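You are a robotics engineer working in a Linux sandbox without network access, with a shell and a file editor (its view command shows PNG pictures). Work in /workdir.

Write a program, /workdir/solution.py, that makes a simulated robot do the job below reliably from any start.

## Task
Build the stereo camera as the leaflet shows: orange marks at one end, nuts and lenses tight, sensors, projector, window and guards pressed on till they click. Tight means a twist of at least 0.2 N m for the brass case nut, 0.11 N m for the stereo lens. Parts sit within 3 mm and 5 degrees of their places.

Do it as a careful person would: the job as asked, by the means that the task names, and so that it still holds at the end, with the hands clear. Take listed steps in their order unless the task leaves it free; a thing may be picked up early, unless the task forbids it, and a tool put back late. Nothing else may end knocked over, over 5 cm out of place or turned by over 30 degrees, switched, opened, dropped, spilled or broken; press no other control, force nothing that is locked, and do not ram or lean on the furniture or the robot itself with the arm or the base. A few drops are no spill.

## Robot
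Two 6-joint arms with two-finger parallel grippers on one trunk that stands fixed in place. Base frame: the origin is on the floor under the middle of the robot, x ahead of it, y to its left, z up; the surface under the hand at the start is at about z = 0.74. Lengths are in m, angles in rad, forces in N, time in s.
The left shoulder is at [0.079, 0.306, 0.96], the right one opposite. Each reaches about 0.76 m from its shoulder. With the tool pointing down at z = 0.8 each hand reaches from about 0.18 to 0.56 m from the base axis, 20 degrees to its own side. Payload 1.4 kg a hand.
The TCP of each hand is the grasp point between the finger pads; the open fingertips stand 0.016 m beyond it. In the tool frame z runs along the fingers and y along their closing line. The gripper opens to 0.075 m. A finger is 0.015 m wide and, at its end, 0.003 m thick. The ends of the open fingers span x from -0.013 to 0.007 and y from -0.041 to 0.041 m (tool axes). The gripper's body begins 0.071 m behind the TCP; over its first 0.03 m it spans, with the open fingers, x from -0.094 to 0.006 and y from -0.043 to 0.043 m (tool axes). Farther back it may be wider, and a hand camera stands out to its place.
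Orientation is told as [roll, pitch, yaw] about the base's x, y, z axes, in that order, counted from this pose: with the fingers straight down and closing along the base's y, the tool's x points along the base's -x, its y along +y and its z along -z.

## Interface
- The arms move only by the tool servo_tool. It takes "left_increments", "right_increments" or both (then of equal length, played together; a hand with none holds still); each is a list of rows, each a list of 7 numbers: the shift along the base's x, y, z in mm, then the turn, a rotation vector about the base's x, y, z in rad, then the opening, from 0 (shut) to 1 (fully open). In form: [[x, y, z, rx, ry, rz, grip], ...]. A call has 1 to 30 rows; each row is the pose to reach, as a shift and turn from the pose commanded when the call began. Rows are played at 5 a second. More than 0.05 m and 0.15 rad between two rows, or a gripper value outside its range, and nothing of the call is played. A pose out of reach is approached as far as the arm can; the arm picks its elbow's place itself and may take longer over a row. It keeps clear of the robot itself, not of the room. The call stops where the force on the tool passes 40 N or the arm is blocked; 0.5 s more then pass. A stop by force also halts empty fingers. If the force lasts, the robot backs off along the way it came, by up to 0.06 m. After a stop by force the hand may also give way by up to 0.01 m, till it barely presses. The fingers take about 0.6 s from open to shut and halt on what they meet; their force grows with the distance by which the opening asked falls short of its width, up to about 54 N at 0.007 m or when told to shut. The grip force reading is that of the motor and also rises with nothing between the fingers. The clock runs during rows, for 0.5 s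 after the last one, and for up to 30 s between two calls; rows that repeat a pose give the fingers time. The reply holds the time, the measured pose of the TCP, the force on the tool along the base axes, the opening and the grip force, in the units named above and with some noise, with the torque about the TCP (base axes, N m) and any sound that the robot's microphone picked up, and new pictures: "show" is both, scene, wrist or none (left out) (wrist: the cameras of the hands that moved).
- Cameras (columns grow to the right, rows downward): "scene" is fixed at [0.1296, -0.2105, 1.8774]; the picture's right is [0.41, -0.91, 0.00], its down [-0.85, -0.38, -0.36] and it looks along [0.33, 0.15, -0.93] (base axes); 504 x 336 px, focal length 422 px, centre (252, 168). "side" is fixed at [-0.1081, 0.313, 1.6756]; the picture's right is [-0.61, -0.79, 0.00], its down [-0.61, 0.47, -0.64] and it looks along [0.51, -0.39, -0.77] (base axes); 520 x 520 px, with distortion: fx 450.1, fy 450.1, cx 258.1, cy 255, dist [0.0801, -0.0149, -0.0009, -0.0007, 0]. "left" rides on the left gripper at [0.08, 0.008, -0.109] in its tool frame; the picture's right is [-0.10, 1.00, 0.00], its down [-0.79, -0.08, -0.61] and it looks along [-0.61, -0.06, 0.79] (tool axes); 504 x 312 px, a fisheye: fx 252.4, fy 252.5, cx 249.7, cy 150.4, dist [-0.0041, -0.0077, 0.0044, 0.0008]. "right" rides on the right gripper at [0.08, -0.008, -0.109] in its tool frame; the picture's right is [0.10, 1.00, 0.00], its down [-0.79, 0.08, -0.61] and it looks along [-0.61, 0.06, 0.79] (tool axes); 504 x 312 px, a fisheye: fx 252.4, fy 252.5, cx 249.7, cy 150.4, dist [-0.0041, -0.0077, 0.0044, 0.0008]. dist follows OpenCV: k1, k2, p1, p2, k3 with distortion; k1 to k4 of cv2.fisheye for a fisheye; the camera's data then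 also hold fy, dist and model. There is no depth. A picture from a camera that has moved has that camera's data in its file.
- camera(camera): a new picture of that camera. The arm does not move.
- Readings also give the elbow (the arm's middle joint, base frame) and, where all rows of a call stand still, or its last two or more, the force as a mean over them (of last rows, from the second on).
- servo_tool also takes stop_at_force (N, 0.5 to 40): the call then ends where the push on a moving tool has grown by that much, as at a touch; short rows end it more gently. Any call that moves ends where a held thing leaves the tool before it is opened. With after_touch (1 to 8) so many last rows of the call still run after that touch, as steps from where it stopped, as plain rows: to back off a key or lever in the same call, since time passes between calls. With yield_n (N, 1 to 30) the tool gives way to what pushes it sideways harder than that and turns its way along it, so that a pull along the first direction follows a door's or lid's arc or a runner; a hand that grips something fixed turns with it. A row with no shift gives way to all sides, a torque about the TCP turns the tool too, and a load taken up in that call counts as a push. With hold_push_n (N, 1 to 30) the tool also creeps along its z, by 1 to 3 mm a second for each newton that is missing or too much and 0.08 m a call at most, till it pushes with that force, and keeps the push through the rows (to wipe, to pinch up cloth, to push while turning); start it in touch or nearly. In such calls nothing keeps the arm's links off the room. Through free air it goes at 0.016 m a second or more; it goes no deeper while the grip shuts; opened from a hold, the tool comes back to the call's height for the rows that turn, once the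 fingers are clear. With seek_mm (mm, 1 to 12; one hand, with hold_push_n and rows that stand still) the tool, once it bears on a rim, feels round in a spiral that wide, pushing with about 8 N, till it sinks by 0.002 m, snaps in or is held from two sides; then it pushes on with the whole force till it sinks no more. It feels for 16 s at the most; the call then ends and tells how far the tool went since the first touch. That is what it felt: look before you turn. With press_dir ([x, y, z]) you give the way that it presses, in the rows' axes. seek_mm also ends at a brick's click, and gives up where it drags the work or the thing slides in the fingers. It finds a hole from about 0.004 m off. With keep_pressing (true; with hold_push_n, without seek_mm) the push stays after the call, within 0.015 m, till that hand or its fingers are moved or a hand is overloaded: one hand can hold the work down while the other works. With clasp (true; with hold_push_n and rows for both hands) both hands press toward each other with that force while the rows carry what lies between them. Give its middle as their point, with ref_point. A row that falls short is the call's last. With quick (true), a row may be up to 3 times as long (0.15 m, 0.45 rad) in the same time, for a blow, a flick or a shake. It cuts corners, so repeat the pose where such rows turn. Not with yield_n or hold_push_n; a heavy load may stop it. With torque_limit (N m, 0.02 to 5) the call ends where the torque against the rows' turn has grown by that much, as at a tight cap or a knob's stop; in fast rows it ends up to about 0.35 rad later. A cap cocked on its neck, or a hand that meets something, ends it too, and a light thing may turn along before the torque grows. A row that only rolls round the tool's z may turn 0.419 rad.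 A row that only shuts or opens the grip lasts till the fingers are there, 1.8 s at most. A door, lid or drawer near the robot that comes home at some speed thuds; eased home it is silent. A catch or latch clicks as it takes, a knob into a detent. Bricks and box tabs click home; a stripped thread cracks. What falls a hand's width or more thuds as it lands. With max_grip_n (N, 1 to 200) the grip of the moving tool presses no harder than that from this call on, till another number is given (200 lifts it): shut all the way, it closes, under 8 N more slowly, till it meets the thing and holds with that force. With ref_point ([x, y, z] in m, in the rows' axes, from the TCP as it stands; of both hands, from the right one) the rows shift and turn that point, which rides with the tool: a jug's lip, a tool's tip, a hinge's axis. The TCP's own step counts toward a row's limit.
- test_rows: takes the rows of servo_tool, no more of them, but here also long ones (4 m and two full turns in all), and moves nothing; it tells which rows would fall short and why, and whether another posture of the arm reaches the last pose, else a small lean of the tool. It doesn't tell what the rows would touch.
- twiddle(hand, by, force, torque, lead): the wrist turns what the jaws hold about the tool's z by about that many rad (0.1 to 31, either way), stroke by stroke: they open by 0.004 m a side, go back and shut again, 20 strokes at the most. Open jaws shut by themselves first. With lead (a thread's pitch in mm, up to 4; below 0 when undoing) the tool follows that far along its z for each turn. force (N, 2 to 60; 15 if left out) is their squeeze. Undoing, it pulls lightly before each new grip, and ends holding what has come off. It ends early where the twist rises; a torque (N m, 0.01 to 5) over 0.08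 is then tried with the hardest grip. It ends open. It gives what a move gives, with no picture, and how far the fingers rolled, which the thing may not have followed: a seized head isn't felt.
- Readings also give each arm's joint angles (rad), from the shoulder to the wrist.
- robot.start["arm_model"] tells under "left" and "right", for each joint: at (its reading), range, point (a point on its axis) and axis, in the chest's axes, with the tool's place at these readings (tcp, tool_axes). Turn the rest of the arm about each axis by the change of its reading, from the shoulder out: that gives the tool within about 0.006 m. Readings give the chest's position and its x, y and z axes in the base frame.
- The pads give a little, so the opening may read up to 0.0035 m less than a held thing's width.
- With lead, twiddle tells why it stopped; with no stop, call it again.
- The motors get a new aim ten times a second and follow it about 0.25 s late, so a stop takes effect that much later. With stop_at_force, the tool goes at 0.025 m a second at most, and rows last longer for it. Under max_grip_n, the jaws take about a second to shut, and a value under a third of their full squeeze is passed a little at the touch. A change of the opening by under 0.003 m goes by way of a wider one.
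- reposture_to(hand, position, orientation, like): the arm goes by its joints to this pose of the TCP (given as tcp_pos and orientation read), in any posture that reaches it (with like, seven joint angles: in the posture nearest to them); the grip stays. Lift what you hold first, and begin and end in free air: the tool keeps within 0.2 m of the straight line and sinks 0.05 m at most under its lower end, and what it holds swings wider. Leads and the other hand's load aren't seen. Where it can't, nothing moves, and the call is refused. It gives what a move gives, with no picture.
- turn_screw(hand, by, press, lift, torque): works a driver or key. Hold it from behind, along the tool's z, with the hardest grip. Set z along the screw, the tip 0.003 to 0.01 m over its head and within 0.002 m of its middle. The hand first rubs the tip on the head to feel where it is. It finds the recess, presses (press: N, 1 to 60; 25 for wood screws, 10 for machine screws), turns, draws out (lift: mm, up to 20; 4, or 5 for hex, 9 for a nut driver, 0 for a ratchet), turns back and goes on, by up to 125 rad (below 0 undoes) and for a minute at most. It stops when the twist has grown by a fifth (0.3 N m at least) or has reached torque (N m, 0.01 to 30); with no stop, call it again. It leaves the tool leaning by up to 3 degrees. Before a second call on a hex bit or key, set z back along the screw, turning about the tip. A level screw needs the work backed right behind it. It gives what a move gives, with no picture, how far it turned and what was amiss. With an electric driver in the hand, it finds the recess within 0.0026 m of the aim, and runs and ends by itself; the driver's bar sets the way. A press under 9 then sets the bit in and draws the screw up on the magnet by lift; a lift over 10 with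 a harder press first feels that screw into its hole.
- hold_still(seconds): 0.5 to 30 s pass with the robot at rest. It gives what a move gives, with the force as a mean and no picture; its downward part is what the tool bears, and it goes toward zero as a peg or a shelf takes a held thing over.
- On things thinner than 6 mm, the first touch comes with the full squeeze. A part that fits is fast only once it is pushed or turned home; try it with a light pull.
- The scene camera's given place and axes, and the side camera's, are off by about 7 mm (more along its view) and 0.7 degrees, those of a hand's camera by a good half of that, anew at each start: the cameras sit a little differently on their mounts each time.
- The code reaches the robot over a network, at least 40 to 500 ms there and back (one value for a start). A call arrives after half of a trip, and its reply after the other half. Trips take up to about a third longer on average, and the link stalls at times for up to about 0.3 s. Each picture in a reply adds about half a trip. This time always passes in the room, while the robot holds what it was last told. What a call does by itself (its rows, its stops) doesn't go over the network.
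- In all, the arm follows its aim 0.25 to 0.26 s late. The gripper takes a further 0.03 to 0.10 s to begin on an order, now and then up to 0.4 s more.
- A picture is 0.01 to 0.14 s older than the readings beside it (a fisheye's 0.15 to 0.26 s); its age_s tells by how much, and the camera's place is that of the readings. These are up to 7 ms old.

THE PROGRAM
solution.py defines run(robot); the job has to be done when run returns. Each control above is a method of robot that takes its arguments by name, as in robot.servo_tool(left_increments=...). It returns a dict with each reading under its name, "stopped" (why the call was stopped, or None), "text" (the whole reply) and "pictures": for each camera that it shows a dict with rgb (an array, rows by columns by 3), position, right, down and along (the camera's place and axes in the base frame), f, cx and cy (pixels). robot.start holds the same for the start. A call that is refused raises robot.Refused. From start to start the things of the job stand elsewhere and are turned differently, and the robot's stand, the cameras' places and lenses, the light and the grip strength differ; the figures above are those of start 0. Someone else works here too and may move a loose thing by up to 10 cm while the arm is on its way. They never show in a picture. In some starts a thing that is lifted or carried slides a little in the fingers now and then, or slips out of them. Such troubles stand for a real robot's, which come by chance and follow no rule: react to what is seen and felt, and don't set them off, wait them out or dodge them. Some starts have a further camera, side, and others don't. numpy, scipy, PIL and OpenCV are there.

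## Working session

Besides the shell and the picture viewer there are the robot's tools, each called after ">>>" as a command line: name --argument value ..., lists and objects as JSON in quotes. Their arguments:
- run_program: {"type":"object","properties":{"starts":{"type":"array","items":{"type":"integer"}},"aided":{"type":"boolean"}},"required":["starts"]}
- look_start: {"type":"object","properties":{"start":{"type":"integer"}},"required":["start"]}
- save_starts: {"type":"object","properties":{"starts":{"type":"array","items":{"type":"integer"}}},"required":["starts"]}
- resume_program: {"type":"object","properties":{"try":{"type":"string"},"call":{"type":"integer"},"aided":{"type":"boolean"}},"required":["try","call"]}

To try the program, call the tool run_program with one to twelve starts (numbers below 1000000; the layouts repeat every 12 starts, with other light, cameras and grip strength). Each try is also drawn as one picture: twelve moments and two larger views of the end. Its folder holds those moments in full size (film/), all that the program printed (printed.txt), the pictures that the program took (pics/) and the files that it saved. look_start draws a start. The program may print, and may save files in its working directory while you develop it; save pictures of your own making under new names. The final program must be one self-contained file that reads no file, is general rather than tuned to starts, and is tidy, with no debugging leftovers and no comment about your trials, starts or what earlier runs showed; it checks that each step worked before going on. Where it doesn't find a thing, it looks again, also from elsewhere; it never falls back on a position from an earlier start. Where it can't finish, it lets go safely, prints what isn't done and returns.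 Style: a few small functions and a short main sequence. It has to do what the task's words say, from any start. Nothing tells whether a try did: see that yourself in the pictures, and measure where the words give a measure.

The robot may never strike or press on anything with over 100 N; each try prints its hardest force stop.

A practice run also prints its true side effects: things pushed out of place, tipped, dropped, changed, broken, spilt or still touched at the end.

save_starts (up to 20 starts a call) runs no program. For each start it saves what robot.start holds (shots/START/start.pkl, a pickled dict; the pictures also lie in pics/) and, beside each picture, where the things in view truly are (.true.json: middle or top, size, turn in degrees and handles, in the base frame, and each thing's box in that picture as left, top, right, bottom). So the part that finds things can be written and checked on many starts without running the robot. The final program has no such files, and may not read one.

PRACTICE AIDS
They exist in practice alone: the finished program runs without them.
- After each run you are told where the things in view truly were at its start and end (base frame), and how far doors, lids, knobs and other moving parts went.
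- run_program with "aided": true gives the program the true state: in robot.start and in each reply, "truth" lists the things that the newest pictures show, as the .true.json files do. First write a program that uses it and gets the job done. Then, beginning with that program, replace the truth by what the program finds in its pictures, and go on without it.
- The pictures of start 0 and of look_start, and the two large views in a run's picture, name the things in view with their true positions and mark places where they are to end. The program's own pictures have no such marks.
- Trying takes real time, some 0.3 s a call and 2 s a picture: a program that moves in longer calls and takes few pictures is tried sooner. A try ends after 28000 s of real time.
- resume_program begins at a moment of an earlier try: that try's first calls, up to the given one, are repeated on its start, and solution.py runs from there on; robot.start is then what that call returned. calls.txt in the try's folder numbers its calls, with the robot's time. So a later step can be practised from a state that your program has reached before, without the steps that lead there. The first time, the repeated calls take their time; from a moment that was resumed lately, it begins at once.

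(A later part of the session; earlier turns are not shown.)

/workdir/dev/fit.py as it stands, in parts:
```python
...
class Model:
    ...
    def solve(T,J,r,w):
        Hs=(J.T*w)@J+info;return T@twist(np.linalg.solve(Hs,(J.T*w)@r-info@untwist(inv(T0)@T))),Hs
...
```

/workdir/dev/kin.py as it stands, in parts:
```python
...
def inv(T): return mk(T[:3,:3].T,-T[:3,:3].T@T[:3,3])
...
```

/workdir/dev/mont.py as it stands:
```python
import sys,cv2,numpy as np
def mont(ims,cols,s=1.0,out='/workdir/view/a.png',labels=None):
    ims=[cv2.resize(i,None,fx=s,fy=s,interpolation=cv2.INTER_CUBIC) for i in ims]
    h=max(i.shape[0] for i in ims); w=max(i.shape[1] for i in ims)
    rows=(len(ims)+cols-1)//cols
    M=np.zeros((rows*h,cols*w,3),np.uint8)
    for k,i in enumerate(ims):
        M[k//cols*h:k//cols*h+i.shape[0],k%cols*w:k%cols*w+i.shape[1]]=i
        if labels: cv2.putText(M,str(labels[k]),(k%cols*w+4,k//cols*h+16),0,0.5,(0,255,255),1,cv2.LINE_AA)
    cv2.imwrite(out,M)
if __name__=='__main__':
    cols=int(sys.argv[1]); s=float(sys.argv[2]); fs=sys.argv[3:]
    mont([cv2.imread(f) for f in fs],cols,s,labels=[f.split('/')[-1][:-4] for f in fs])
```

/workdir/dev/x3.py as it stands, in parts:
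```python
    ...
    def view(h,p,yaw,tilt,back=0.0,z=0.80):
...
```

```bash
mkdir -p /workdir/dev/src; cd /workdir/dev/src; cat > a_geometry.py <<'E'
"""Builds the stereo camera of the leaflet with two soft arms, guided by their hand cameras."""
import itertools
import math

import cv2
import numpy as np
from scipy.spatial.transform import Rotation

MM = 0.001
TABLE_Z = 0.74
SIDE = {"left": 1, "right": -1}
UP = np.array([0.0, 0.0, 1.0])
FULL_OPENING = 0.075


# ---------------------------------------------------------------- poses

def rotation(vector):
    return cv2.Rodrigues(np.asarray(vector, float))[0]


def rotation_vector(R):
    return Rotation.from_matrix(R).as_rotvec()


def pose(R, position):
    T = np.eye(4)
    T[:3, :3], T[:3, 3] = R, position
    return T


def upright(position, yaw=0.0):
    return pose(rotation(UP * yaw), position)


def shifted(T, shift):
    T = T.copy()
    T[..., :3, 3] += shift
    return T


def inverse(T):
    return pose(T[:3, :3].T, -T[:3, :3].T @ T[:3, 3])


def apply(T, points):
    return np.asarray(points) @ T[:3, :3].T + T[:3, 3]


def twist(step):
    return pose(rotation(step[3:]), step[:3])


def untwist(T):
    return np.r_[T[:3, 3], rotation_vector(T[:3, :3])]


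def adjoint(T):
    """Carries a small motion (shift, turn) from T's own frame to the outer one."""
    R = T[:3, :3]
    return np.block([[R, np.cross(T[:3, 3], R.T).T], [np.zeros((3, 3)), R]])


def yaw_of(T):
    return math.atan2(T[1, 0], T[0, 0])


def lean_of(T):
    return math.acos(np.clip(T[2, 2], -1, 1))


def wrapped(angle, period=2 * math.pi):
    return (angle + period / 2) % period - period / 2


def tool_pose(position, yaw, tilt):
    """Fingers down, then tilted away from the hand camera about their level closing line."""
    yaw, tilt = np.broadcast_arrays(yaw, tilt)
    c, s, ct, st = np.cos(yaw), np.sin(yaw), np.cos(tilt), np.sin(tilt)
    T = np.zeros(yaw.shape + (4, 4))
    T[..., :3, 0] = np.stack([-c * ct, -s * ct, -st], -1)
    T[..., :3, 1] = np.stack([-s, c, 0 * c], -1)
    T[..., :3, 2] = np.stack([c * st, s * st, -ct], -1)
    T[..., 3, 3] = 1
    return shifted(T, position)


# ---------------------------------------------------------------- the arms' kinematics

JOINT_LOW = np.array([-2.583, -1.536, 0.035, -1.536, 0.035, -2.059])
JOINT_HIGH = np.array([3.019, 2.059, 3.054, 1.536, 3.107, 2.059])
JOINT_HOME = np.array([0, 0, 1, 1, 1, 0]) * math.pi / 2
JOINT_POINTS = np.array([[0, 0, 0], [20, 0, 0], [20, 0, 264], [265, 0, 324], [265, 0, 250], [265, 0, 250]]) * MM
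UPPER_ARM, FOREARM, STRAIGHT_ELBOW = 0.264, math.hypot(0.245, 0.06), math.atan2(0.06, 0.245)
TOOL_DOWN = np.diag([-1.0, 1.0, -1.0])


def shoulder(hand):
    return np.array([0.06, 0.3 * SIDE[hand], 0.96])


def bearing(hand, position):
    """The direction in which the arm reaches out to a position."""
    offset = position - shoulder(hand)
    return math.atan2(offset[1], offset[0])


def forward(hand, joints):
    """The tool's pose, and the small motion that each joint gives it."""
    side = SIDE[hand]
    axes = np.array([[0, 0, -side], [0, 1, 0], [0, 1, 0], [0, 1, 0], [side, 0, 0], [0, 0, side]], float)
    T, points, turned_axes = upright(shoulder(hand)), [], []
    for point, axis, angle in zip(JOINT_POINTS, axes, joints - JOINT_HOME):
        points.append(apply(T, point))
        turned_axes.append(T[:3, :3] @ axis)
        R = rotation(axis * angle)
        T = T @ pose(R, point - R @ point)
    return T @ pose(TOOL_DOWN, [0.221, 0, 0.0837]), np.hstack([np.cross(points, turned_axes), turned_axes]).T


def backward(hand, T):
    """Joint angles for one or many tool poses; NaN where out of reach."""
    side, x, z = SIDE[hand], T[..., :3, 0], T[..., :3, 2]
    wrist = T[..., :3, 3] - 0.1663 * z - 0.044 * x - shoulder(hand)
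    swing = np.arctan2(wrist[..., 1], wrist[..., 0])
    c, s = np.cos(swing), np.sin(swing)
    tilt = np.arctan2(z[..., 0] * c + z[..., 1] * s, -z[..., 2])
    out = wrist[..., 0] * c + wrist[..., 1] * s - 0.02 - 0.074 * np.sin(tilt)
    up = wrist[..., 2] + 0.074 * np.cos(tilt)
    cosine = (out ** 2 + up ** 2 - UPPER_ARM ** 2 - FOREARM ** 2) / (2 * UPPER_ARM * FOREARM)
    bend = np.arccos(np.where(np.abs(cosine) < 1, cosine, np.nan))
    lift = np.arctan2(out, up) - np.arctan2(FOREARM * np.sin(bend), UPPER_ARM + FOREARM * np.cos(bend))
    elbow = bend + STRAIGHT_ELBOW
    sway = math.pi / 2 + side * np.arcsin(np.clip(z[..., 1] * c - z[..., 0] * s, -1, 1))
    sway_axis = np.stack([c * np.cos(tilt), s * np.cos(tilt), np.sin(tilt)], -1)
    roll = side * np.arctan2((np.cross(sway_axis, x) * z).sum(-1), -(sway_axis * x).sum(-1))
    return np.stack([-side * swing, lift, elbow, math.pi - tilt - lift - elbow, sway, roll], -1)
E
cat > b_shapes.py <<'E'


# ---------------------------------------------------------------- what the things look like

TABLE_GREY, BEIGE, BLACK, LILAC = (165, 165, 165), (215, 212, 200), (45, 45, 48), (135, 135, 165)
ORANGE, GREEN, BLUE, RED = (225, 110, 50), (45, 110, 60), (20, 70, 140), (205, 40, 35)
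GOLD, CREAM, STEEL, WHITE = (200, 160, 55), (205, 198, 175), (180, 180, 180), (225, 222, 212)
STUD_X, LENS_X, SINK_X = 116, 62, 30


def box(x, y, half_x, half_y, bottom, top, colour, edges="tbs"):
    """Sizes in mm; edges names those worth looking for: top, bottom, sides."""
    return False, (x, y, half_x, half_y, bottom, top), colour, edges


def cylinder(x, radius, bottom, top, colour, edges="tbs"):
    return True, (x, 0, radius, radius, bottom, top), colour, edges


def disc(x, radius, height, colour):
    return cylinder(x, radius, height, height + 0.05, colour, "t")


class Model:
    """A thing as upright boxes and cylinders, with the origin in the middle of its foot."""

    def __init__(self, *shapes):
        rounds, sizes, colours, self.edge_kinds = zip(*shapes)
        self.round, self.colour = np.array(rounds), np.array(colours, float)
        self.middle, self.half, self.heights = np.split(np.array(sizes) * MM, 3, axis=1)
        self.extent = (np.abs(self.middle) + self.half).max(0)
        self.height = self.heights.max()
        self.radius = math.hypot(*self.extent, self.height / 2)
        self.rims = [self._rim(i) for i in range(len(shapes))]

    def _rim(self, i):
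        half = self.half[i]
        if self.round[i]:
            angles = np.linspace(0, 2 * math.pi, max(16, int(half[0] * 4700)), endpoint=False)
            c, s = np.cos(angles), np.sin(angles)
            return self.middle[i] + half * np.c_[c, s], np.c_[-s, c]
        points, directions = [], []
        for along, sign in itertools.product(np.eye(2), (-1, 1)):
            length = half @ along
            steps = np.linspace(-1, 1, int(np.clip(length / MM, 3, 60))) * max(length - 1.5 * MM, length / 2)
            points.append(self.middle[i] + np.outer(steps, along) + sign * half * (1 - along))
            directions.append(np.tile(along, (len(steps), 1)))
        return np.vstack(points), np.vstack(directions)

    def _posts(self, i, eye):
        if not self.round[i]:
            return self.middle[i] + self.half[i] * np.array([[1, 1], [1, -1], [-1, 1], [-1, -1]])
        x, y = eye[:2] - self.middle[i]
        angles = math.atan2(y, x) + np.array([1, -1]) * math.acos(min(1, self.half[i, 0] / math.hypot(x, y, 1e-9)))
        return self.middle[i] + self.half[i] * np.c_[np.cos(angles), np.sin(angles)]

    def edges(self, eye):
        """Points on the edges, the edges' directions and the shapes that they belong to."""
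        rows = []
        for i, (kinds, (bottom, top), (rim, along)) in enumerate(zip(self.edge_kinds, self.heights, self.rims)):
            ones = np.ones(len(rim))
            rows += [np.c_[rim, z * ones, along, 0 * ones, i * ones] for k, z in (("t", top), ("b", bottom)) if k in kinds]
            if "s" in kinds:
                levels = np.linspace(bottom, top, max(2, int((top - bottom) * 750)) + 2)[1:-1]
                rows.append([[*post, z, *UP, i] for post in self._posts(i, eye) for z in levels])
        rows = np.vstack(rows)
        return rows[:, :3], rows[:, 3:6], rows[:, 6].astype(int)

    def cast(self, eye, rays):
        """For each ray the depth (9 for a miss), the shape, whether on its side, and the colour hit."""
        rays = np.where(np.abs(rays) < 1e-9, 1e-9, rays)
        low, high = ((z - eye[2]) / rays[:, 2:] for z in self.heights.T)
        offset = self.middle - eye[:2]
        (mid_x, span_x), (mid_y, span_y) = (
            (offset[:, k] / rays[:, k, None], self.half[:, k] / np.abs(rays[:, k, None])) for k in (0, 1))
        flat, toward = (rays[:, :2] ** 2).sum(1, keepdims=True), rays[:, :2] @ offset.T
        square = toward ** 2 - flat * ((offset ** 2).sum(1) - self.half[:, 0] ** 2)
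        root = np.sqrt(np.maximum(square, 0))
        enter = np.where(self.round, np.where(square > 0, (toward - root) / flat, 9), np.maximum(mid_x - span_x, mid_y - span_y))
        leave = np.where(self.round, (toward + root) / flat, np.minimum(mid_x + span_x, mid_y + span_y))
        depth = np.maximum(enter, np.minimum(low, high))
        depth = np.where((depth > 0) & (depth <= np.minimum(leave, np.maximum(low, high))), depth, 9)
        first = np.arange(len(rays)), depth.argmin(1)
        hit = depth[first] < 9
        on_side = hit & (enter[first] == depth[first])
        colour = np.where(hit[:, None], self.colour[first[1]] * np.where(on_side, 0.7, 1)[:, None], TABLE_GREY)
        return depth[first], np.where(hit, first[1], -1), on_side, colour

    def distance(self, points):
        """How far points lie from the thing; below zero inside it."""
        offset = np.abs(points[..., None, :2] - self.middle)
        beside = np.where(self.round, np.hypot(offset[..., 0], offset[..., 1]) - self.half[:, 0], (offset - self.half).max(-1))
        z = points[..., None, 2]
        return np.maximum(beside, np.maximum(z - self.heights[:, 1], self.heights[:, 0] - z)).min(-1)


ENDS = (-1, 1)
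CORNERS = list(itertools.product(ENDS, ENDS))
MODELS = {
    "plate": Model(
        box(0, 0, 153.6, 39.5, 0, 6, BEIGE, "t"), box(0, 0, 132, 28, 6, 14.3, BLACK),
        box(0, 0, 94.8, 13.75, 14.3, 17.3, LILAC, "t"), box(-105.1, 0, 6.75, 23.8, 14.3, 14.5, ORANGE, "t"),
        *[cylinder(e * STUD_X, 6.6, 14.3, 17.1, STEEL, "t") for e in ENDS],
        *[cylinder(e * STUD_X, 3, 17.1, 60, (130, 130, 130), "s") for e in ENDS],
        *[box(e * 123.5, f * 32.3, 9, 3.3, 6, 12.2, BEIGE, "t") for e, f in CORNERS],
        *[box(e * 136.4, f * 26, 3.3, 9.6, 6, 12.2, BEIGE, "t") for e, f in CORNERS]),
    "board": Model(
        box(0, 0, 125, 22, 0, 2, GREEN), box(-102.8, 0, 6.4, 22, 2, 2.1, ORANGE, "t"), box(0, 0, 7.6, 7.6, 2, 7.3, CREAM),
        *[disc(e * STUD_X, 3.5, 2, TABLE_GREY) for e in ENDS],
        *[box(e * LENS_X, 0, 5.6, 5.6, 2, 7.3, CREAM) for e in ENDS],
        *[box(e * SINK_X, 0, 7.8, 14, 2, 18, (125, 125, 128), "bs") for e in ENDS]),
    "shell": Model(
        box(0, 0, 132, 28, 0, 30.5, BLUE), box(-96.5, 0, 6.4, 24.7, 30.5, 30.7, ORANGE, "t"), disc(0, 9.7, 30.5, (20, 30, 45)),
        *[disc(e * STUD_X, 3.9, 30.5, (10, 25, 50)) for e in ENDS],
        *[cylinder(e * LENS_X, 17.4, 30.5, 38, STEEL, "t") for e in ENDS],
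        *[disc(e * LENS_X, 12.9, 38, (50, 60, 80)) for e in ENDS]),
    "sensor": Model(
        box(0, 0, 14, 14, 0, 14.4, BLACK), box(0, 0, 8.9, 8.9, 14.4, 16.2, GOLD, "t"),
        box(0, 0, 6.6, 6.6, 16.2, 16.4, (70, 135, 140), "t")),
    "projector": Model(cylinder(0, 14.5, 0, 15.9, RED), cylinder(0, 8.7, 15.9, 18.8, RED, "t"), disc(0, 6, 18.9, (60, 60, 60))),
    "spacer": Model(cylinder(0, 7, 0, 21, WHITE, "t"), disc(0, 3.9, 21, (90, 88, 80))),
    "nut": Model(cylinder(0, 12, 4.6, 14.6, GOLD), cylinder(0, 7, 0, 4.6, GOLD, "bs"), disc(0, 3.4, 14.6, (90, 65, 15))),
    "window": Model(cylinder(0, 14, 5, 15.5, BLACK), cylinder(0, 9, 0, 5, BLACK, "bs"), disc(0, 12.1, 15.6, (120, 55, 55))),
    "lens": Model(cylinder(0, 14.8, 6, 39, BLACK), cylinder(0, 11.5, 0, 6, BLACK, "bs"), disc(0, 11.4, 39.1, (60, 65, 100))),
    "guard": Model(
        cylinder(0, 21, 0, 45.5, (170, 172, 172), "bs"), cylinder(0, 21, 45.5, 48, (60, 60, 60), "tb"),
        disc(0, 14.1, 48, (100, 100, 100))),
}

# One finger's outline in the tool frame, y counted from its pad: down the outer side, round the tip, up the inner side.
FINGER = np.array([
    [6.6, 16.5, -32.8], [6.7, 10.2, -17.7], [6.6, 7.5, -10.7], [6.6, 4.7, 5.4], [6.8, 2.6, 16], [6, 0, 16],
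    [-4.1, 0, 15.8], [-15.1, 0, 4.4], [-24.9, 0.5, -6.5], [-44.6, 1.8, -28.3]]) * MM
FINGER_ROOT = np.array([[-90, 2, -71], [6.6, 0, -75], [6.6, 30, -75], [6.6, 29, -58]]) * MM


def on_both_fingers(points, opening):
    one = points + [0, opening / 2, 0]
    return np.stack([one, one * [1, -1, 1]])
E
cat > c_vision.py <<'E'


# ---------------------------------------------------------------- pictures

class Picture:
    """One picture with its lens, and a mask of where the hand's own fingers are in the way."""

    def __init__(self, data, camera):
        self.rgb, self.camera, self.lens = data["rgb"], camera, data.get("dist")
        self.fisheye = data.get("model") == "fisheye"
        self.focal, self.centre = np.array([data["f"], data.get("fy", data["f"])]), np.array([data["cx"], data["cy"]])
        self.light = cv2.GaussianBlur((self.rgb / np.float32(160)) ** 2, (0, 0), 0.6)
        self.hidden = np.zeros(self.rgb.shape[:2], np.uint8)

    def _spread(self, value):
        """The lens's radial distortion at an angle (fisheye) or a radius."""
        k, square = self.lens, value ** 2
        if k is None:
            return 1.0
        return 1 + square * (k[0] + square * (k[1] + square * (k[2] + square * k[3] if self.fisheye else k[4])))

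    def project(self, points):
        """Pixels of points that are given in the camera's frame."""
        radius = np.hypot(points[..., :1], points[..., 1:2]) + 1e-12
        angle = np.arctan2(radius, points[..., 2:])
        value = angle if self.fisheye else np.tan(np.minimum(angle, 1.0))
        return points[..., :2] / radius * value * self._spread(value) * self.focal + self.centre

    def rays(self, pixels):
        flat = (np.asarray(pixels, float) - self.centre) / self.focal
        value = radius = np.linalg.norm(flat, axis=-1, keepdims=True) + 1e-12
        for _ in range(5):
            value = radius / self._spread(value)
        angle = value if self.fisheye else np.arctan(value)
        return np.concatenate([flat / radius * np.sin(angle), np.cos(angle)], -1)

    def hide_fingers(self, opening):
        tool = inverse(self.camera.local)
        for outline in on_both_fingers(np.vstack([FINGER, FINGER_ROOT]), opening):
            ring = np.linspace(outline, np.roll(outline, 1, 0), 6).reshape(-1, 3)
            cv2.fillConvexPoly(self.hidden, cv2.convexHull(self.project(apply(tool, ring)).round().astype(np.int32)), 1)
        self.hidden[235:, 130:370] = 1
        self.hidden = cv2.dilate(self.hidden, np.ones((5, 5)))

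    def shows(self, pixels):
        rows, columns = self.hidden.shape
        x, y = pixels.round().astype(int).T
        inside = (x > 3) & (x < columns - 4) & (y > 3) & (y < rows - 4)
        return inside & (self.hidden[y * inside, x * inside] == 0)

    def normals(self, T, points, directions):
        pixels = self.project(apply(T, points))
        along = self.project(apply(T, points + directions * 1e-4)) - pixels
        return pixels, along[:, ::-1] * [-1, 1] / (np.linalg.norm(along, axis=1, keepdims=True) + 1e-12)

    def sensitivity(self, T, points):
        """The points' pixels, and how these move with a small motion of the thing at T."""
        pixels = self.project(apply(T, points))
        return pixels, np.stack([self.project(apply(T @ twist(e * 1e-5), points)) - pixels for e in np.eye(6)], -1) / 1e-5

    def find_edges(self, pixels, normals, contrast, reach):
        """Along each normal, the offset and strength of the nearest step of the expected colour."""
        steps = np.arange(-reach - 1, reach + 1.01, 0.5)
        places = (pixels[:, None] + steps[:, None] * normals[:, None]).astype(np.float32)
        profile = cv2.remap(self.light, places, None, cv2.INTER_CUBIC, borderMode=cv2.BORDER_REPLICATE)
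        profile = 80 * (profile * contrast[:, None] / np.sqrt(np.abs(profile.mean(1, keepdims=True)) + 0.02)).sum(2)
        slope, steps = profile[:, 2:] - profile[:, :-2], steps[2:-2]
        before, here, after = slope[:, :-2], slope[:, 1:-1], slope[:, 2:]
        merit = np.where((here >= before) & (here > after) & (here > 4), np.sqrt(np.abs(here)) * np.exp(-(steps / reach) ** 2), 0)
        best = np.arange(len(pixels)), merit.argmax(1)
        fraction = (before - after)[best] / np.minimum((before - 2 * here + after)[best], -1e-6)
        return steps[best[1]] + np.clip(fraction / 4, -0.5, 0.5), here[best] * (merit[best] > 0)

    def search(self, pixels, normals, contrast, reach, turns):
        """The outline's pixels after the shift and turn that lay it best on the picture's edges."""
        smooth = cv2.GaussianBlur(self.rgb.astype(np.float32), (0, 0), 1.2)
        gradient = np.stack([cv2.Sobel(smooth, -1, 1, 0, scale=1 / 8), cv2.Sobel(smooth, -1, 0, 1, scale=1 / 8)], 2)
        gradient[self.hidden > 0] = 0
        some = np.linspace(0, len(pixels) - 1, min(len(pixels), 200)).astype(int)
        grid = np.arange(-reach, reach + 0.1, 2)
        shifts, middle = np.stack(np.meshgrid(grid, grid), -1).reshape(-1, 1, 2), pixels.mean(0)
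        best_score, best = -1, pixels
        for turn in turns:
            R = rotation(UP * turn)[:2, :2]
            turned, across = (pixels - middle) @ R.T + middle, normals[some] @ R.T
            x, y = np.moveaxis((turned[some] + shifts).round().astype(int).clip(0, np.array(smooth.shape[1::-1]) - 1), -1, 0)
            gx, gy = np.einsum("snkc,nc->ksn", gradient[y, x], contrast[some].astype(np.float32))
            edge = np.maximum(gx * across[:, 0] + gy * across[:, 1] - np.abs(gx * across[:, 1] - gy * across[:, 0]), 0)
            scores = (edge / (edge + 6)).mean(1)
            if scores.max() > best_score:
                best_score, best = scores.max(), turned + shifts[scores.argmax()]
        return best


def visible_edges(picture, model, T, others):
    """The model's edge points that show with some contrast: points, pixels, normals and colour steps."""
    eye = inverse(T)[:3, 3]
    points, directions, owners = model.edges(eye)
    pixels, normals = picture.normals(T, points, directions)
    points, pixels, normals, owners = (a[picture.shows(pixels)] for a in (points, pixels, normals, owners))
    rays = picture.rays(pixels + np.array([-0.15, 0.15, -1.6, 1.6])[:, None, None] * normals).reshape(-1, 3) @ T[:3, :3]
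    depth, shape, on_side, colour = model.cast(eye, rays)
    for other, relative in others:
        other_depth, _, _, other_colour = other.cast(apply(relative, eye), rays @ relative[:3, :3].T)
        nearer = other_depth < depth
        depth[nearer], shape[nearer], on_side[nearer], colour[nearer] = other_depth[nearer], -1, False, other_colour[nearer]
    depth, shape, on_side, colour = (a.reshape(4, len(points), *a.shape[1:]) for a in (depth, shape, on_side, colour))
    step = colour[1] - colour[0]
    size = np.linalg.norm(step, axis=1)
    keep = ((size > 30) & (shape[:2] == owners).any(0)
            & (depth[:2].min(0) > np.linalg.norm(points - eye, axis=1) - 2 * MM)
            & (np.linalg.norm(colour[2:] - colour[:2], axis=2).max(0) < 0.35 * size))
    return points[keep], pixels[keep], normals[keep], step[keep] / size[keep, None]


def finger_edges(picture, opening, T):
    """The same for the two dark fingers of the hand that carries the camera."""
    counts = [10, 10, 8, 8, 3, 4, 6, 8, 10]
    outline = np.vstack([np.linspace(a, b, n + 2)[1:-1] for a, b, n in zip(FINGER, FINGER[1:], counts)])
    directions = on_both_fingers(np.repeat(np.diff(FINGER, axis=0), counts, 0), 0) * [[[1]], [[-1]]]
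    points = on_both_fingers(outline, opening).reshape(-1, 3)
    return (points, *picture.normals(T, points, directions.reshape(-1, 3)), np.full((len(points), 3), 3 ** -0.5))


class Match:
    """Lays a thing's edges on a picture, starting from an expected pose in the camera with this covariance."""

    def __init__(self, picture, edges_at, expected, covariance):
        self.picture, self.edges_at, self.expected, self.prior = picture, edges_at, expected, np.linalg.inv(covariance)
        self.T, self.count, self.score = expected, 0, 0.0
        points, pixels, normals, contrast = edges_at(expected)
        self.in_view = len(points)
        if self.in_view < 12:
            return
        motion = picture.sensitivity(expected, points)[1]
        doubt, twisting = (np.sqrt(np.einsum("nki,ij,nkj->n", m, covariance, m).mean()) for m in (motion, motion - motion.mean(0)))
        if doubt > 2.5:
            turn = min(0.1, 1.5 * twisting / np.linalg.norm(pixels.std(0)))
            turns = np.linspace(-turn, turn, 1 + 2 * min(3, int(turn * pixels.std(0).max() / 1.5))) * (turn * pixels.std(0).max() > 1.5)
            self._shift_onto(points, picture.search(pixels, normals, contrast, min(2 * round(doubt + 1), 40), turns))
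        for reach in (4, 3, 2, 1.5, 1.5)[0 if doubt > 2.5 else 1:]:
            self._snap(reach)

    def _solve(self, motion, misses, weights):
        self.information, pull = (motion.T * weights) @ motion, (motion.T * weights) @ misses
        moved = untwist(inverse(self.expected) @ self.T)
        self.evidence = pull + self.information @ moved
        self.T = self.T @ twist(np.linalg.solve(self.information + self.prior, pull - self.prior @ moved))

    def _shift_onto(self, points, targets):
        for _ in range(2):
            pixels, motion = self.picture.sensitivity(self.T, points)
            self._solve(motion.reshape(-1, 6), (targets - pixels).ravel(), 2 / len(points))

    def _snap(self, reach):
        points, pixels, normals, contrast = self.edges_at(self.T)
        if len(points) < 12:
            self.count, self.score = 0, 0.0
            return
        offsets, strength = self.picture.find_edges(pixels, normals, contrast, reach)
        targets = pixels + offsets[:, None] * normals
        for _ in range(3):
            pixels, motion = self.picture.sensitivity(self.T, points)
            misses = ((targets - pixels) * normals).sum(1)
            weights = 4 * strength / (strength + 10) / (1 + (misses / (0.3 * reach)) ** 2) ** (1 if reach > 2 else 2)
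            self._solve((motion * normals[:, :, None]).sum(1), misses, weights)
        self.pixels, self.agrees = pixels, (strength > 0) & (np.abs(misses) < 0.8)
        self.count, self.score = self.agrees.sum(), self.agrees.mean()
E
cat > d_belief.py <<'E'


# ---------------------------------------------------------------- what is believed, and how surely

ON_TABLE = np.array([1, 1, 0, 0, 0, 1.0])


def spread(shift, turn):
    """Standard deviations of a pose, from mm and mrad."""
    return np.r_[np.broadcast_to(shift, 3), np.broadcast_to(turn, 3)] * MM


class Belief:
    """One Kalman filter over the arms' errors and the poses of the cameras and things."""

    def __init__(self):
        self.members, self.covariance = [], np.zeros((0, 0))

    def add(self, member, deviations):
        size = len(self.covariance)
        self.members.append(member)
        self.covariance = np.pad(self.covariance, (0, len(deviations)))
        span = np.arange(size, len(self.covariance))
        self.loosen(span, deviations)
        return span

    def loosen(self, span, deviations):
        self.covariance[span, span] += np.square(deviations)

    def rewrite(self, span, rows):
        """Makes these errors the given linear function of all errors."""
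        self.covariance[span] = rows @ self.covariance
        self.covariance[:, span] = self.covariance @ rows.T

    def learn(self, rows, information, evidence):
        """Takes in a measurement of rows @ errors, given in information form."""
        linked = self.covariance @ rows.T
        gain = linked @ np.linalg.inv(np.eye(len(rows)) + information @ rows @ linked)
        self.covariance -= gain @ information @ linked.T
        self.covariance = (self.covariance + self.covariance.T) / 2
        for member in self.members:
            member.correct(gain[member.span] @ evidence)

    def rows(self, frame):
        """How the errors move a frame, as a small motion in the base frame."""
        rows = np.zeros((6, len(self.covariance)))
        while frame is not None:
            rows[:, frame.span] = frame.sensitivity()
            frame = frame.parent
        return rows

    def relative_rows(self, frame, seen_from):
        return adjoint(inverse(frame.pose)) @ (self.rows(frame) - self.rows(seen_from))


class Thing:
    """A frame that stands on the table (no parent) or rides on a hand or on another thing."""

    def __init__(self, belief, kind, parent, local, deviations):
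        self.belief, self.kind, self.model, self.parent, self.local = belief, kind, MODELS.get(kind), parent, local
        self.span = belief.add(self, deviations)

    @property
    def pose(self):
        return self.local if self.parent is None else self.parent.pose @ self.local

    @property
    def position(self):
        return self.pose[:3, 3]

    def sensitivity(self):
        return adjoint(self.pose)

    def correct(self, error):
        self.local = self.local @ twist(error)

    def loosen(self, deviations):
        self.belief.loosen(self.span, deviations)

    def put(self, parent, local, deviations):
        """Forgets where the thing was."""
        self.belief.rewrite(self.span, np.zeros((6, len(self.belief.covariance))))
        self.parent, self.local = parent, local
        self.loosen(deviations)

    def hand_to(self, parent):
        """From now on the thing rides on this parent, from where it is."""
        self.belief.rewrite(self.span, self.belief.relative_rows(self, parent))
        self.parent, self.local = parent, self.pose if parent is None else inverse(parent.pose) @ self.pose


class Linkage:
    """Where an arm's tool truly is: its readings plus offsets, sag, backlash, a twisted base and a drifting rest."""

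    parent = None
    USUAL_POSTURE = np.array([0, 1.2, 1.0, 0.7, 1.57, 0])
    DRIFT = np.array([0.7, 0.7, 0.7, 2.5, 2.5, 2.5]) * MM

    def __init__(self, belief, hand, joints):
        self.belief, self.hand, self.joints = belief, hand, joints
        self.errors, self.last_way = np.zeros((5, 6)), np.zeros(6)
        self.span = belief.add(self, np.r_[spread([20, 30, 30], 45), spread([2, 5, 5], 6), spread([2, 1, 1], 2),
                                           self.DRIFT, spread(10, 20)])
        self.correct(np.zeros(30))

    def _joint_error(self, joints):
        offset, sag, backlash, drift, _ = self.errors
        return offset + sag * (joints - self.USUAL_POSTURE) + backlash * self.last_way + drift

    def correct(self, error):
        self.errors = self.errors + error.reshape(5, 6)
        mount = upright(shoulder(self.hand))
        self.base = mount @ twist(self.errors[4]) @ inverse(mount)
        tool, self.motions = forward(self.hand, self.joints + self._joint_error(self.joints))
        self.pose = self.base @ tool

    def sensitivity(self):
        motions = adjoint(self.base) @ self.motions
        return np.hstack([motions, motions * (self.joints - self.USUAL_POSTURE), motions * self.last_way, motions,
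                          adjoint(self.base @ upright(shoulder(self.hand)))])

    def read(self, joints):
        change, self.joints = joints - self.joints, joints
        self.last_way = np.clip(self.last_way + change / 0.004, -1, 1)
        self.drift(math.exp(-np.linalg.norm(change) / 0.6))

    def drift(self, kept):
        span = self.span[18:24]
        self.belief.rewrite(span, kept * np.eye(len(self.belief.covariance))[span])
        self.belief.loosen(span, self.DRIFT * math.sqrt(1 - kept ** 2))
        self.errors[3] *= kept
        self.correct(np.zeros(30))

    def joints_for(self, T):
        """The readings at which the tool truly has one or many poses."""
        joints = backward(self.hand, inverse(self.base) @ T)
        return joints - self._joint_error(joints)


def picture_bias(picture, T, size):
    """Covariance of the error that blur and an imperfect model leave in a pose that was fitted at T."""
    eye = inverse(T)[:3, 3]
    pixel = np.linalg.norm(eye) / picture.focal[0]
    covariance = np.diag(np.repeat([0.2 * pixel, 0.3 * pixel / size], 3) ** 2)
    covariance[:3, :3] += np.outer(eye, eye) * (0.3 * pixel / size) ** 2
    return covariance


def match_thing(picture, thing, things, slack=0.0):
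    """Looks for a thing where it is believed to be, give or take the slack."""
    belief, world = thing.belief, thing.pose
    T, rows = inverse(picture.camera.pose) @ world, belief.relative_rows(thing, picture.camera)
    others = [(other.model, inverse(other.pose) @ world) for other in things
              if other is not thing and overlap(picture.camera, thing, other)]
    covariance = 3 * rows @ belief.covariance @ rows.T + np.diag((spread(0.3, 2) + slack) ** 2)
    return Match(picture, lambda at: visible_edges(picture, thing.model, at, others), T, covariance)


def overlap(camera, a, b):
    """Whether two things may cover each other in the camera's view."""
    views = [apply(t.pose, UP * t.model.height / 2) - camera.position for t in (a, b)]
    distances = np.linalg.norm(views, axis=1)
    widths = np.arcsin(np.minimum(1, np.array([a.model.radius, b.model.radius]) / distances))
    return math.acos(np.clip(views[0] @ views[1] / distances.prod(), -1, 1)) < widths.sum()


def believe(match, thing, bias, slack=None):
    """Takes a match in. Where it is too far off for the belief, the thing is taken to have moved within the slack."""
    belief, rows = thing.belief, thing.belief.relative_rows(thing, match.picture.camera)
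    damping = np.linalg.inv(np.eye(6) + match.information @ bias)
    information, evidence = damping @ match.information, damping @ match.evidence
    if slack is not None:
        expected = rows @ belief.covariance @ rows.T
        loose = expected + np.diag(slack ** 2)
        match.surprise = evidence @ np.linalg.solve(np.linalg.inv(loose + 1e-12 * np.eye(6)) + information, evidence) \
            - evidence @ np.linalg.solve(np.linalg.inv(expected + 1e-12 * np.eye(6)) + information, evidence)
        if match.surprise > 20:
            thing.loosen(slack)
    belief.learn(rows, information, evidence)
E
cd /workdir; cat > dev/core.py <<'E'
import glob
for _f in sorted(glob.glob('/workdir/dev/src/[a-y]_*.py')): exec(compile(open(_f).read(),_f,'exec'))
import pickle,sys
sys.path.insert(0,'/workdir/dev')
from mont import mont
np.set_printoptions(precision=2,suppress=True,linewidth=200)
def draw(pic,ms,s=2):
    im=cv2.resize(pic.rgb[...,::-1].copy(),None,fx=s,fy=s,interpolation=cv2.INTER_CUBIC)
    for m in ms:
        if not hasattr(m,'pixels'): continue
        for u,g in zip(m.pixels,m.agrees): cv2.circle(im,tuple(((u+.5)*s*16-8).round().astype(int)),12,(0,255,0) if g else (0,0,255),-1,cv2.LINE_AA,4)
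    c,_=cv2.findContours(cv2.resize(pic.hidden,None,fx=s,fy=s),cv2.RETR_LIST,cv2.CHAIN_APPROX_NONE);cv2.drawContours(im,c,-1,(255,128,0),1)
    return im
def Tof(o,h): return pose(Rotation.from_euler('xyz',o[h+'_orientation']).as_matrix()@TOOL_DOWN,o[h+'_tcp_pos'])
def camT(p):
    U,_,V=np.linalg.svd(np.array([p['right'],p['down'],p['along']],float).T);return pose(U@V,p['position'])
def truthT(t): return upright([*t['centre'][:2],t['foot_top_z'][0]],math.radians(t['yaw']))
E
cat > dev/t10.py <<'E'
exec(open('/workdir/dev/core.py').read())
import time
run=sys.argv[1]
L=pickle.load(open(f'runs/{run}/log.pkl','rb'));o=L[0][2];B=Belief();A={};C={};F={}
for h in SIDE:
    A[h]=Linkage(B,h,backward(h,Tof(o,h)));C[h]=Thing(B,'cam',A[h],inverse(Tof(o,h))@camT(o['pictures'][h]),spread([2.5,2.5,5],5));F[h]=Thing(B,'f',A[h],np.eye(4),spread(0,0))
    p=Picture(o['pictures'][h],C[h]);r=B.relative_rows(F[h],C[h])
    m=Match(p,lambda T:finger_edges(p,o[h+'_gripper_width'],T),inverse(C[h].local),r@B.covariance@r.T*2)
    believe(m,F[h],np.diag(spread(.1,1)**2));print(h,m.score,untwist(inverse(inverse(Tof(o,h))@camT(o['pictures'][h]))@C[h].local)*1000,np.sqrt(np.diag(B.covariance))[C[h].span]*1000)
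things=[];rng=np.random.default_rng(0)
for t in o['truth']:
    k=t['name'].split()[-1]
    if k=='plate': pass
    th=Thing(B,k,None,shifted(truthT(t),[*rng.normal(0,.004,2),0]),spread([5,5,.05],[.3,.3,50]));th.local[2,3]=TABLE_Z;th.true=truthT(t);things.append(th)
print([t.kind for t in things])
if not any(t.kind=='plate' for t in things):
    P={'005_start2':(.425,-.12),'007_start26':(.425,-.12),'008_start7':(.575,.03),'003_start0':(.475,-.12)}[run];th=Thing(B,'plate',None,upright([*P,TABLE_Z],-np.pi/2),spread([.1,.1,.01],[.01,.01,.1]));th.true=th.local.copy();things.append(th)
things.sort(key=lambda t:-t.model.radius);ims=[];t0=time.time();n=0
for i,e in enumerate(L[1:]):
    o=e[2]
    if 'left_tcp_pos' not in o: continue
    for h in SIDE: A[h].read(backward(h,Tof(o,h)))
    for h in SIDE:
        if h not in o.get('pictures',{}): continue
        p=Picture(o['pictures'][h],C[h]);p.hide_fingers(o[h+'_gripper_width']);ms=[];s='';n+=1
        for t in things:
            if np.linalg.norm(t.position-C[h].position)>.35: continue
            m=match_thing(p,t,things)
            if m.in_view<12: continue
            ms.append(m);d=untwist(inverse(m.expected)@m.T)*1000
            if m.score>.5 and m.count>25: believe(m,t,picture_bias(p,m.T,2*t.model.extent[0]),spread([3,3,0],[0,0,20]));s+=f' {t.kind[:3]}:{m.score:.2f}/{m.surprise:.0f}'
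            else: s+=f' {t.kind[:3]}:FAIL{m.score:.2f}/{m.count}'
            if t.kind=='plate': s+=str(d.round(1))
        if n%int(sys.argv[2])==1: print(i,h[0],s);ims.append(draw(p,ms,1.5))
print(n,time.time()-t0)
for t in things: print(t.kind,(untwist(inverse(t.true)@t.pose)*1000).round(1)[[0,1,5]],(np.sqrt(np.diag(B.covariance))[t.span]*1000)[[0,1,5]])
for h in SIDE: print((A[h].errors*1000).round(1))
mont(ims[:6],2)
E
python dev/t10.py 007_start26 6
```

```text
left 0.8656716417910447 [ 2.25 -1.8  -6.51  3.86  3.02  8.35] [0.56 0.41 0.25 3.   3.58 1.9 ]
right 0.9626865671641791 [ 0.94  0.74 -2.86 -0.72  3.33  2.4 ] [0.57 0.39 0.23 2.85 3.6  1.79]
['board', 'spacer', 'spacer', 'shell', 'sensor', 'sensor', 'projector', 'window', 'nut', 'lens', 'guard', 'nut', 'lens', 'guard', 'plate']
4 l  boa:0.78/0 sen:1.00/0 sen:1.00/0 nut:0.64/0 spa:1.00/0
22 l  pla:0.93/4[-0.5  3.1  2.5 -1.  -1.1  5.5] boa:0.80/3 spa:0.96/0
40 l  pla:0.94/3[ 0.6 -0.5 -0.2  0.9 -0.   1.2] boa:FAIL0.01/2 sen:FAIL1.00/14 spa:1.00/0
59 r  pla:0.96/0[-0.1  0.3  0.   0.4 -0.4 -0.7] she:0.87/0 gua:0.77/0 gua:0.68/0 len:0.98/0 len:0.96/0 win:0.89/0
77 r  she:0.87/7
95 r  she:0.90/0
104 r 
37 3.9100682735443115
plate [-0.1 -1.6  5.7] [1.3  1.27 4.17]
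shell [-0.2  0.4  3.5] [1.66 1.41 4.24]
board [-1.1 -2.1  7.2] [1.48 1.44 4.31]
guard [ 0.3 -0.  -1.3] [ 1.38  1.62 42.07]
guard [-0.9 -1.1 -4.2] [ 1.31  2.01 44.85]
lens [-0.9  0.5 -0. ] [ 1.69  1.42 50.  ]
lens [-0.2 -0.5 -0.4] [ 1.34  2.03 49.98]
projector [ 0.1  3.6 21.2] [ 1.3   2.2  45.25]
sensor [ 0.1 -3.1  1.3] [1.27 1.51 7.39]
sensor [-2.9 -1.2  3.7] [1.73 1.28 6.4 ]
window [-0.2 -0.3  1. ] [ 1.27  1.51 49.68]
nut [2.1 7.5 0. ] [ 1.53  1.44 50.  ]
nut [-2.8 -0.8 38.1] [ 1.65  1.4  39.31]
spacer [-0.5  1.1  0.4] [ 1.36  1.36 50.  ]
spacer [-2.   0.3 -0.4] [ 1.38  1.28 50.  ]
[[ -5.2  15.7  -1.7 -54.  -16.8 -45.7]
 [ -1.4   4.9  -1.8  -3.   -3.8  -1.4]
 [ -2.1   0.1  -0.    0.1  -1.3   0. ]
 [ -0.   -0.    0.    0.    0.   -0. ]
 [-19.3  -2.6   0.6   6.8 -19.6   5.2]]
[[  0.5   8.9   8.9 -33.8 -13.8 -21.5]
 [  3.7   9.3   3.6   6.8  -0.2   1. ]
 [ -2.2  -0.1   0.    0.1  -0.4  -0.7]
 [ -0.   -0.    0.    0.   -0.   -0. ]
 [ -5.9  -1.9   1.9  -0.4 -10.6   0.5]]
```

```bash
cd /workdir; ls runs/007_start26 runs/007_start26/film; grep -ril leaflet runs/007_start26 shots/0 | head; python - <<'E'
import sys;sys.path.insert(0,'dev')
from mont import mont; import cv2,pickle
ims=[]
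for s in range(12):
    d=pickle.load(open(f'shots/{s}/start.pkl','rb'));ims.append(d['pictures']['scene']['rgb'][...,::-1].copy())
mont(ims,3,1.0,labels=list(range(12)))
E
```

```text
runs/007_start26:
calls.txt
film
film.png
log.pkl
pics
printed.txt
solution.py

runs/007_start26/film:
00_0s.png
01_18s.png
02_35s.png
03_45s.png
04_62s.png
05_80s.png
06_98s.png
07_118s.png
08_143s.png
09_163s.png
10_193s.png
11_205s.png
runs/007_start26/log.pkl
```

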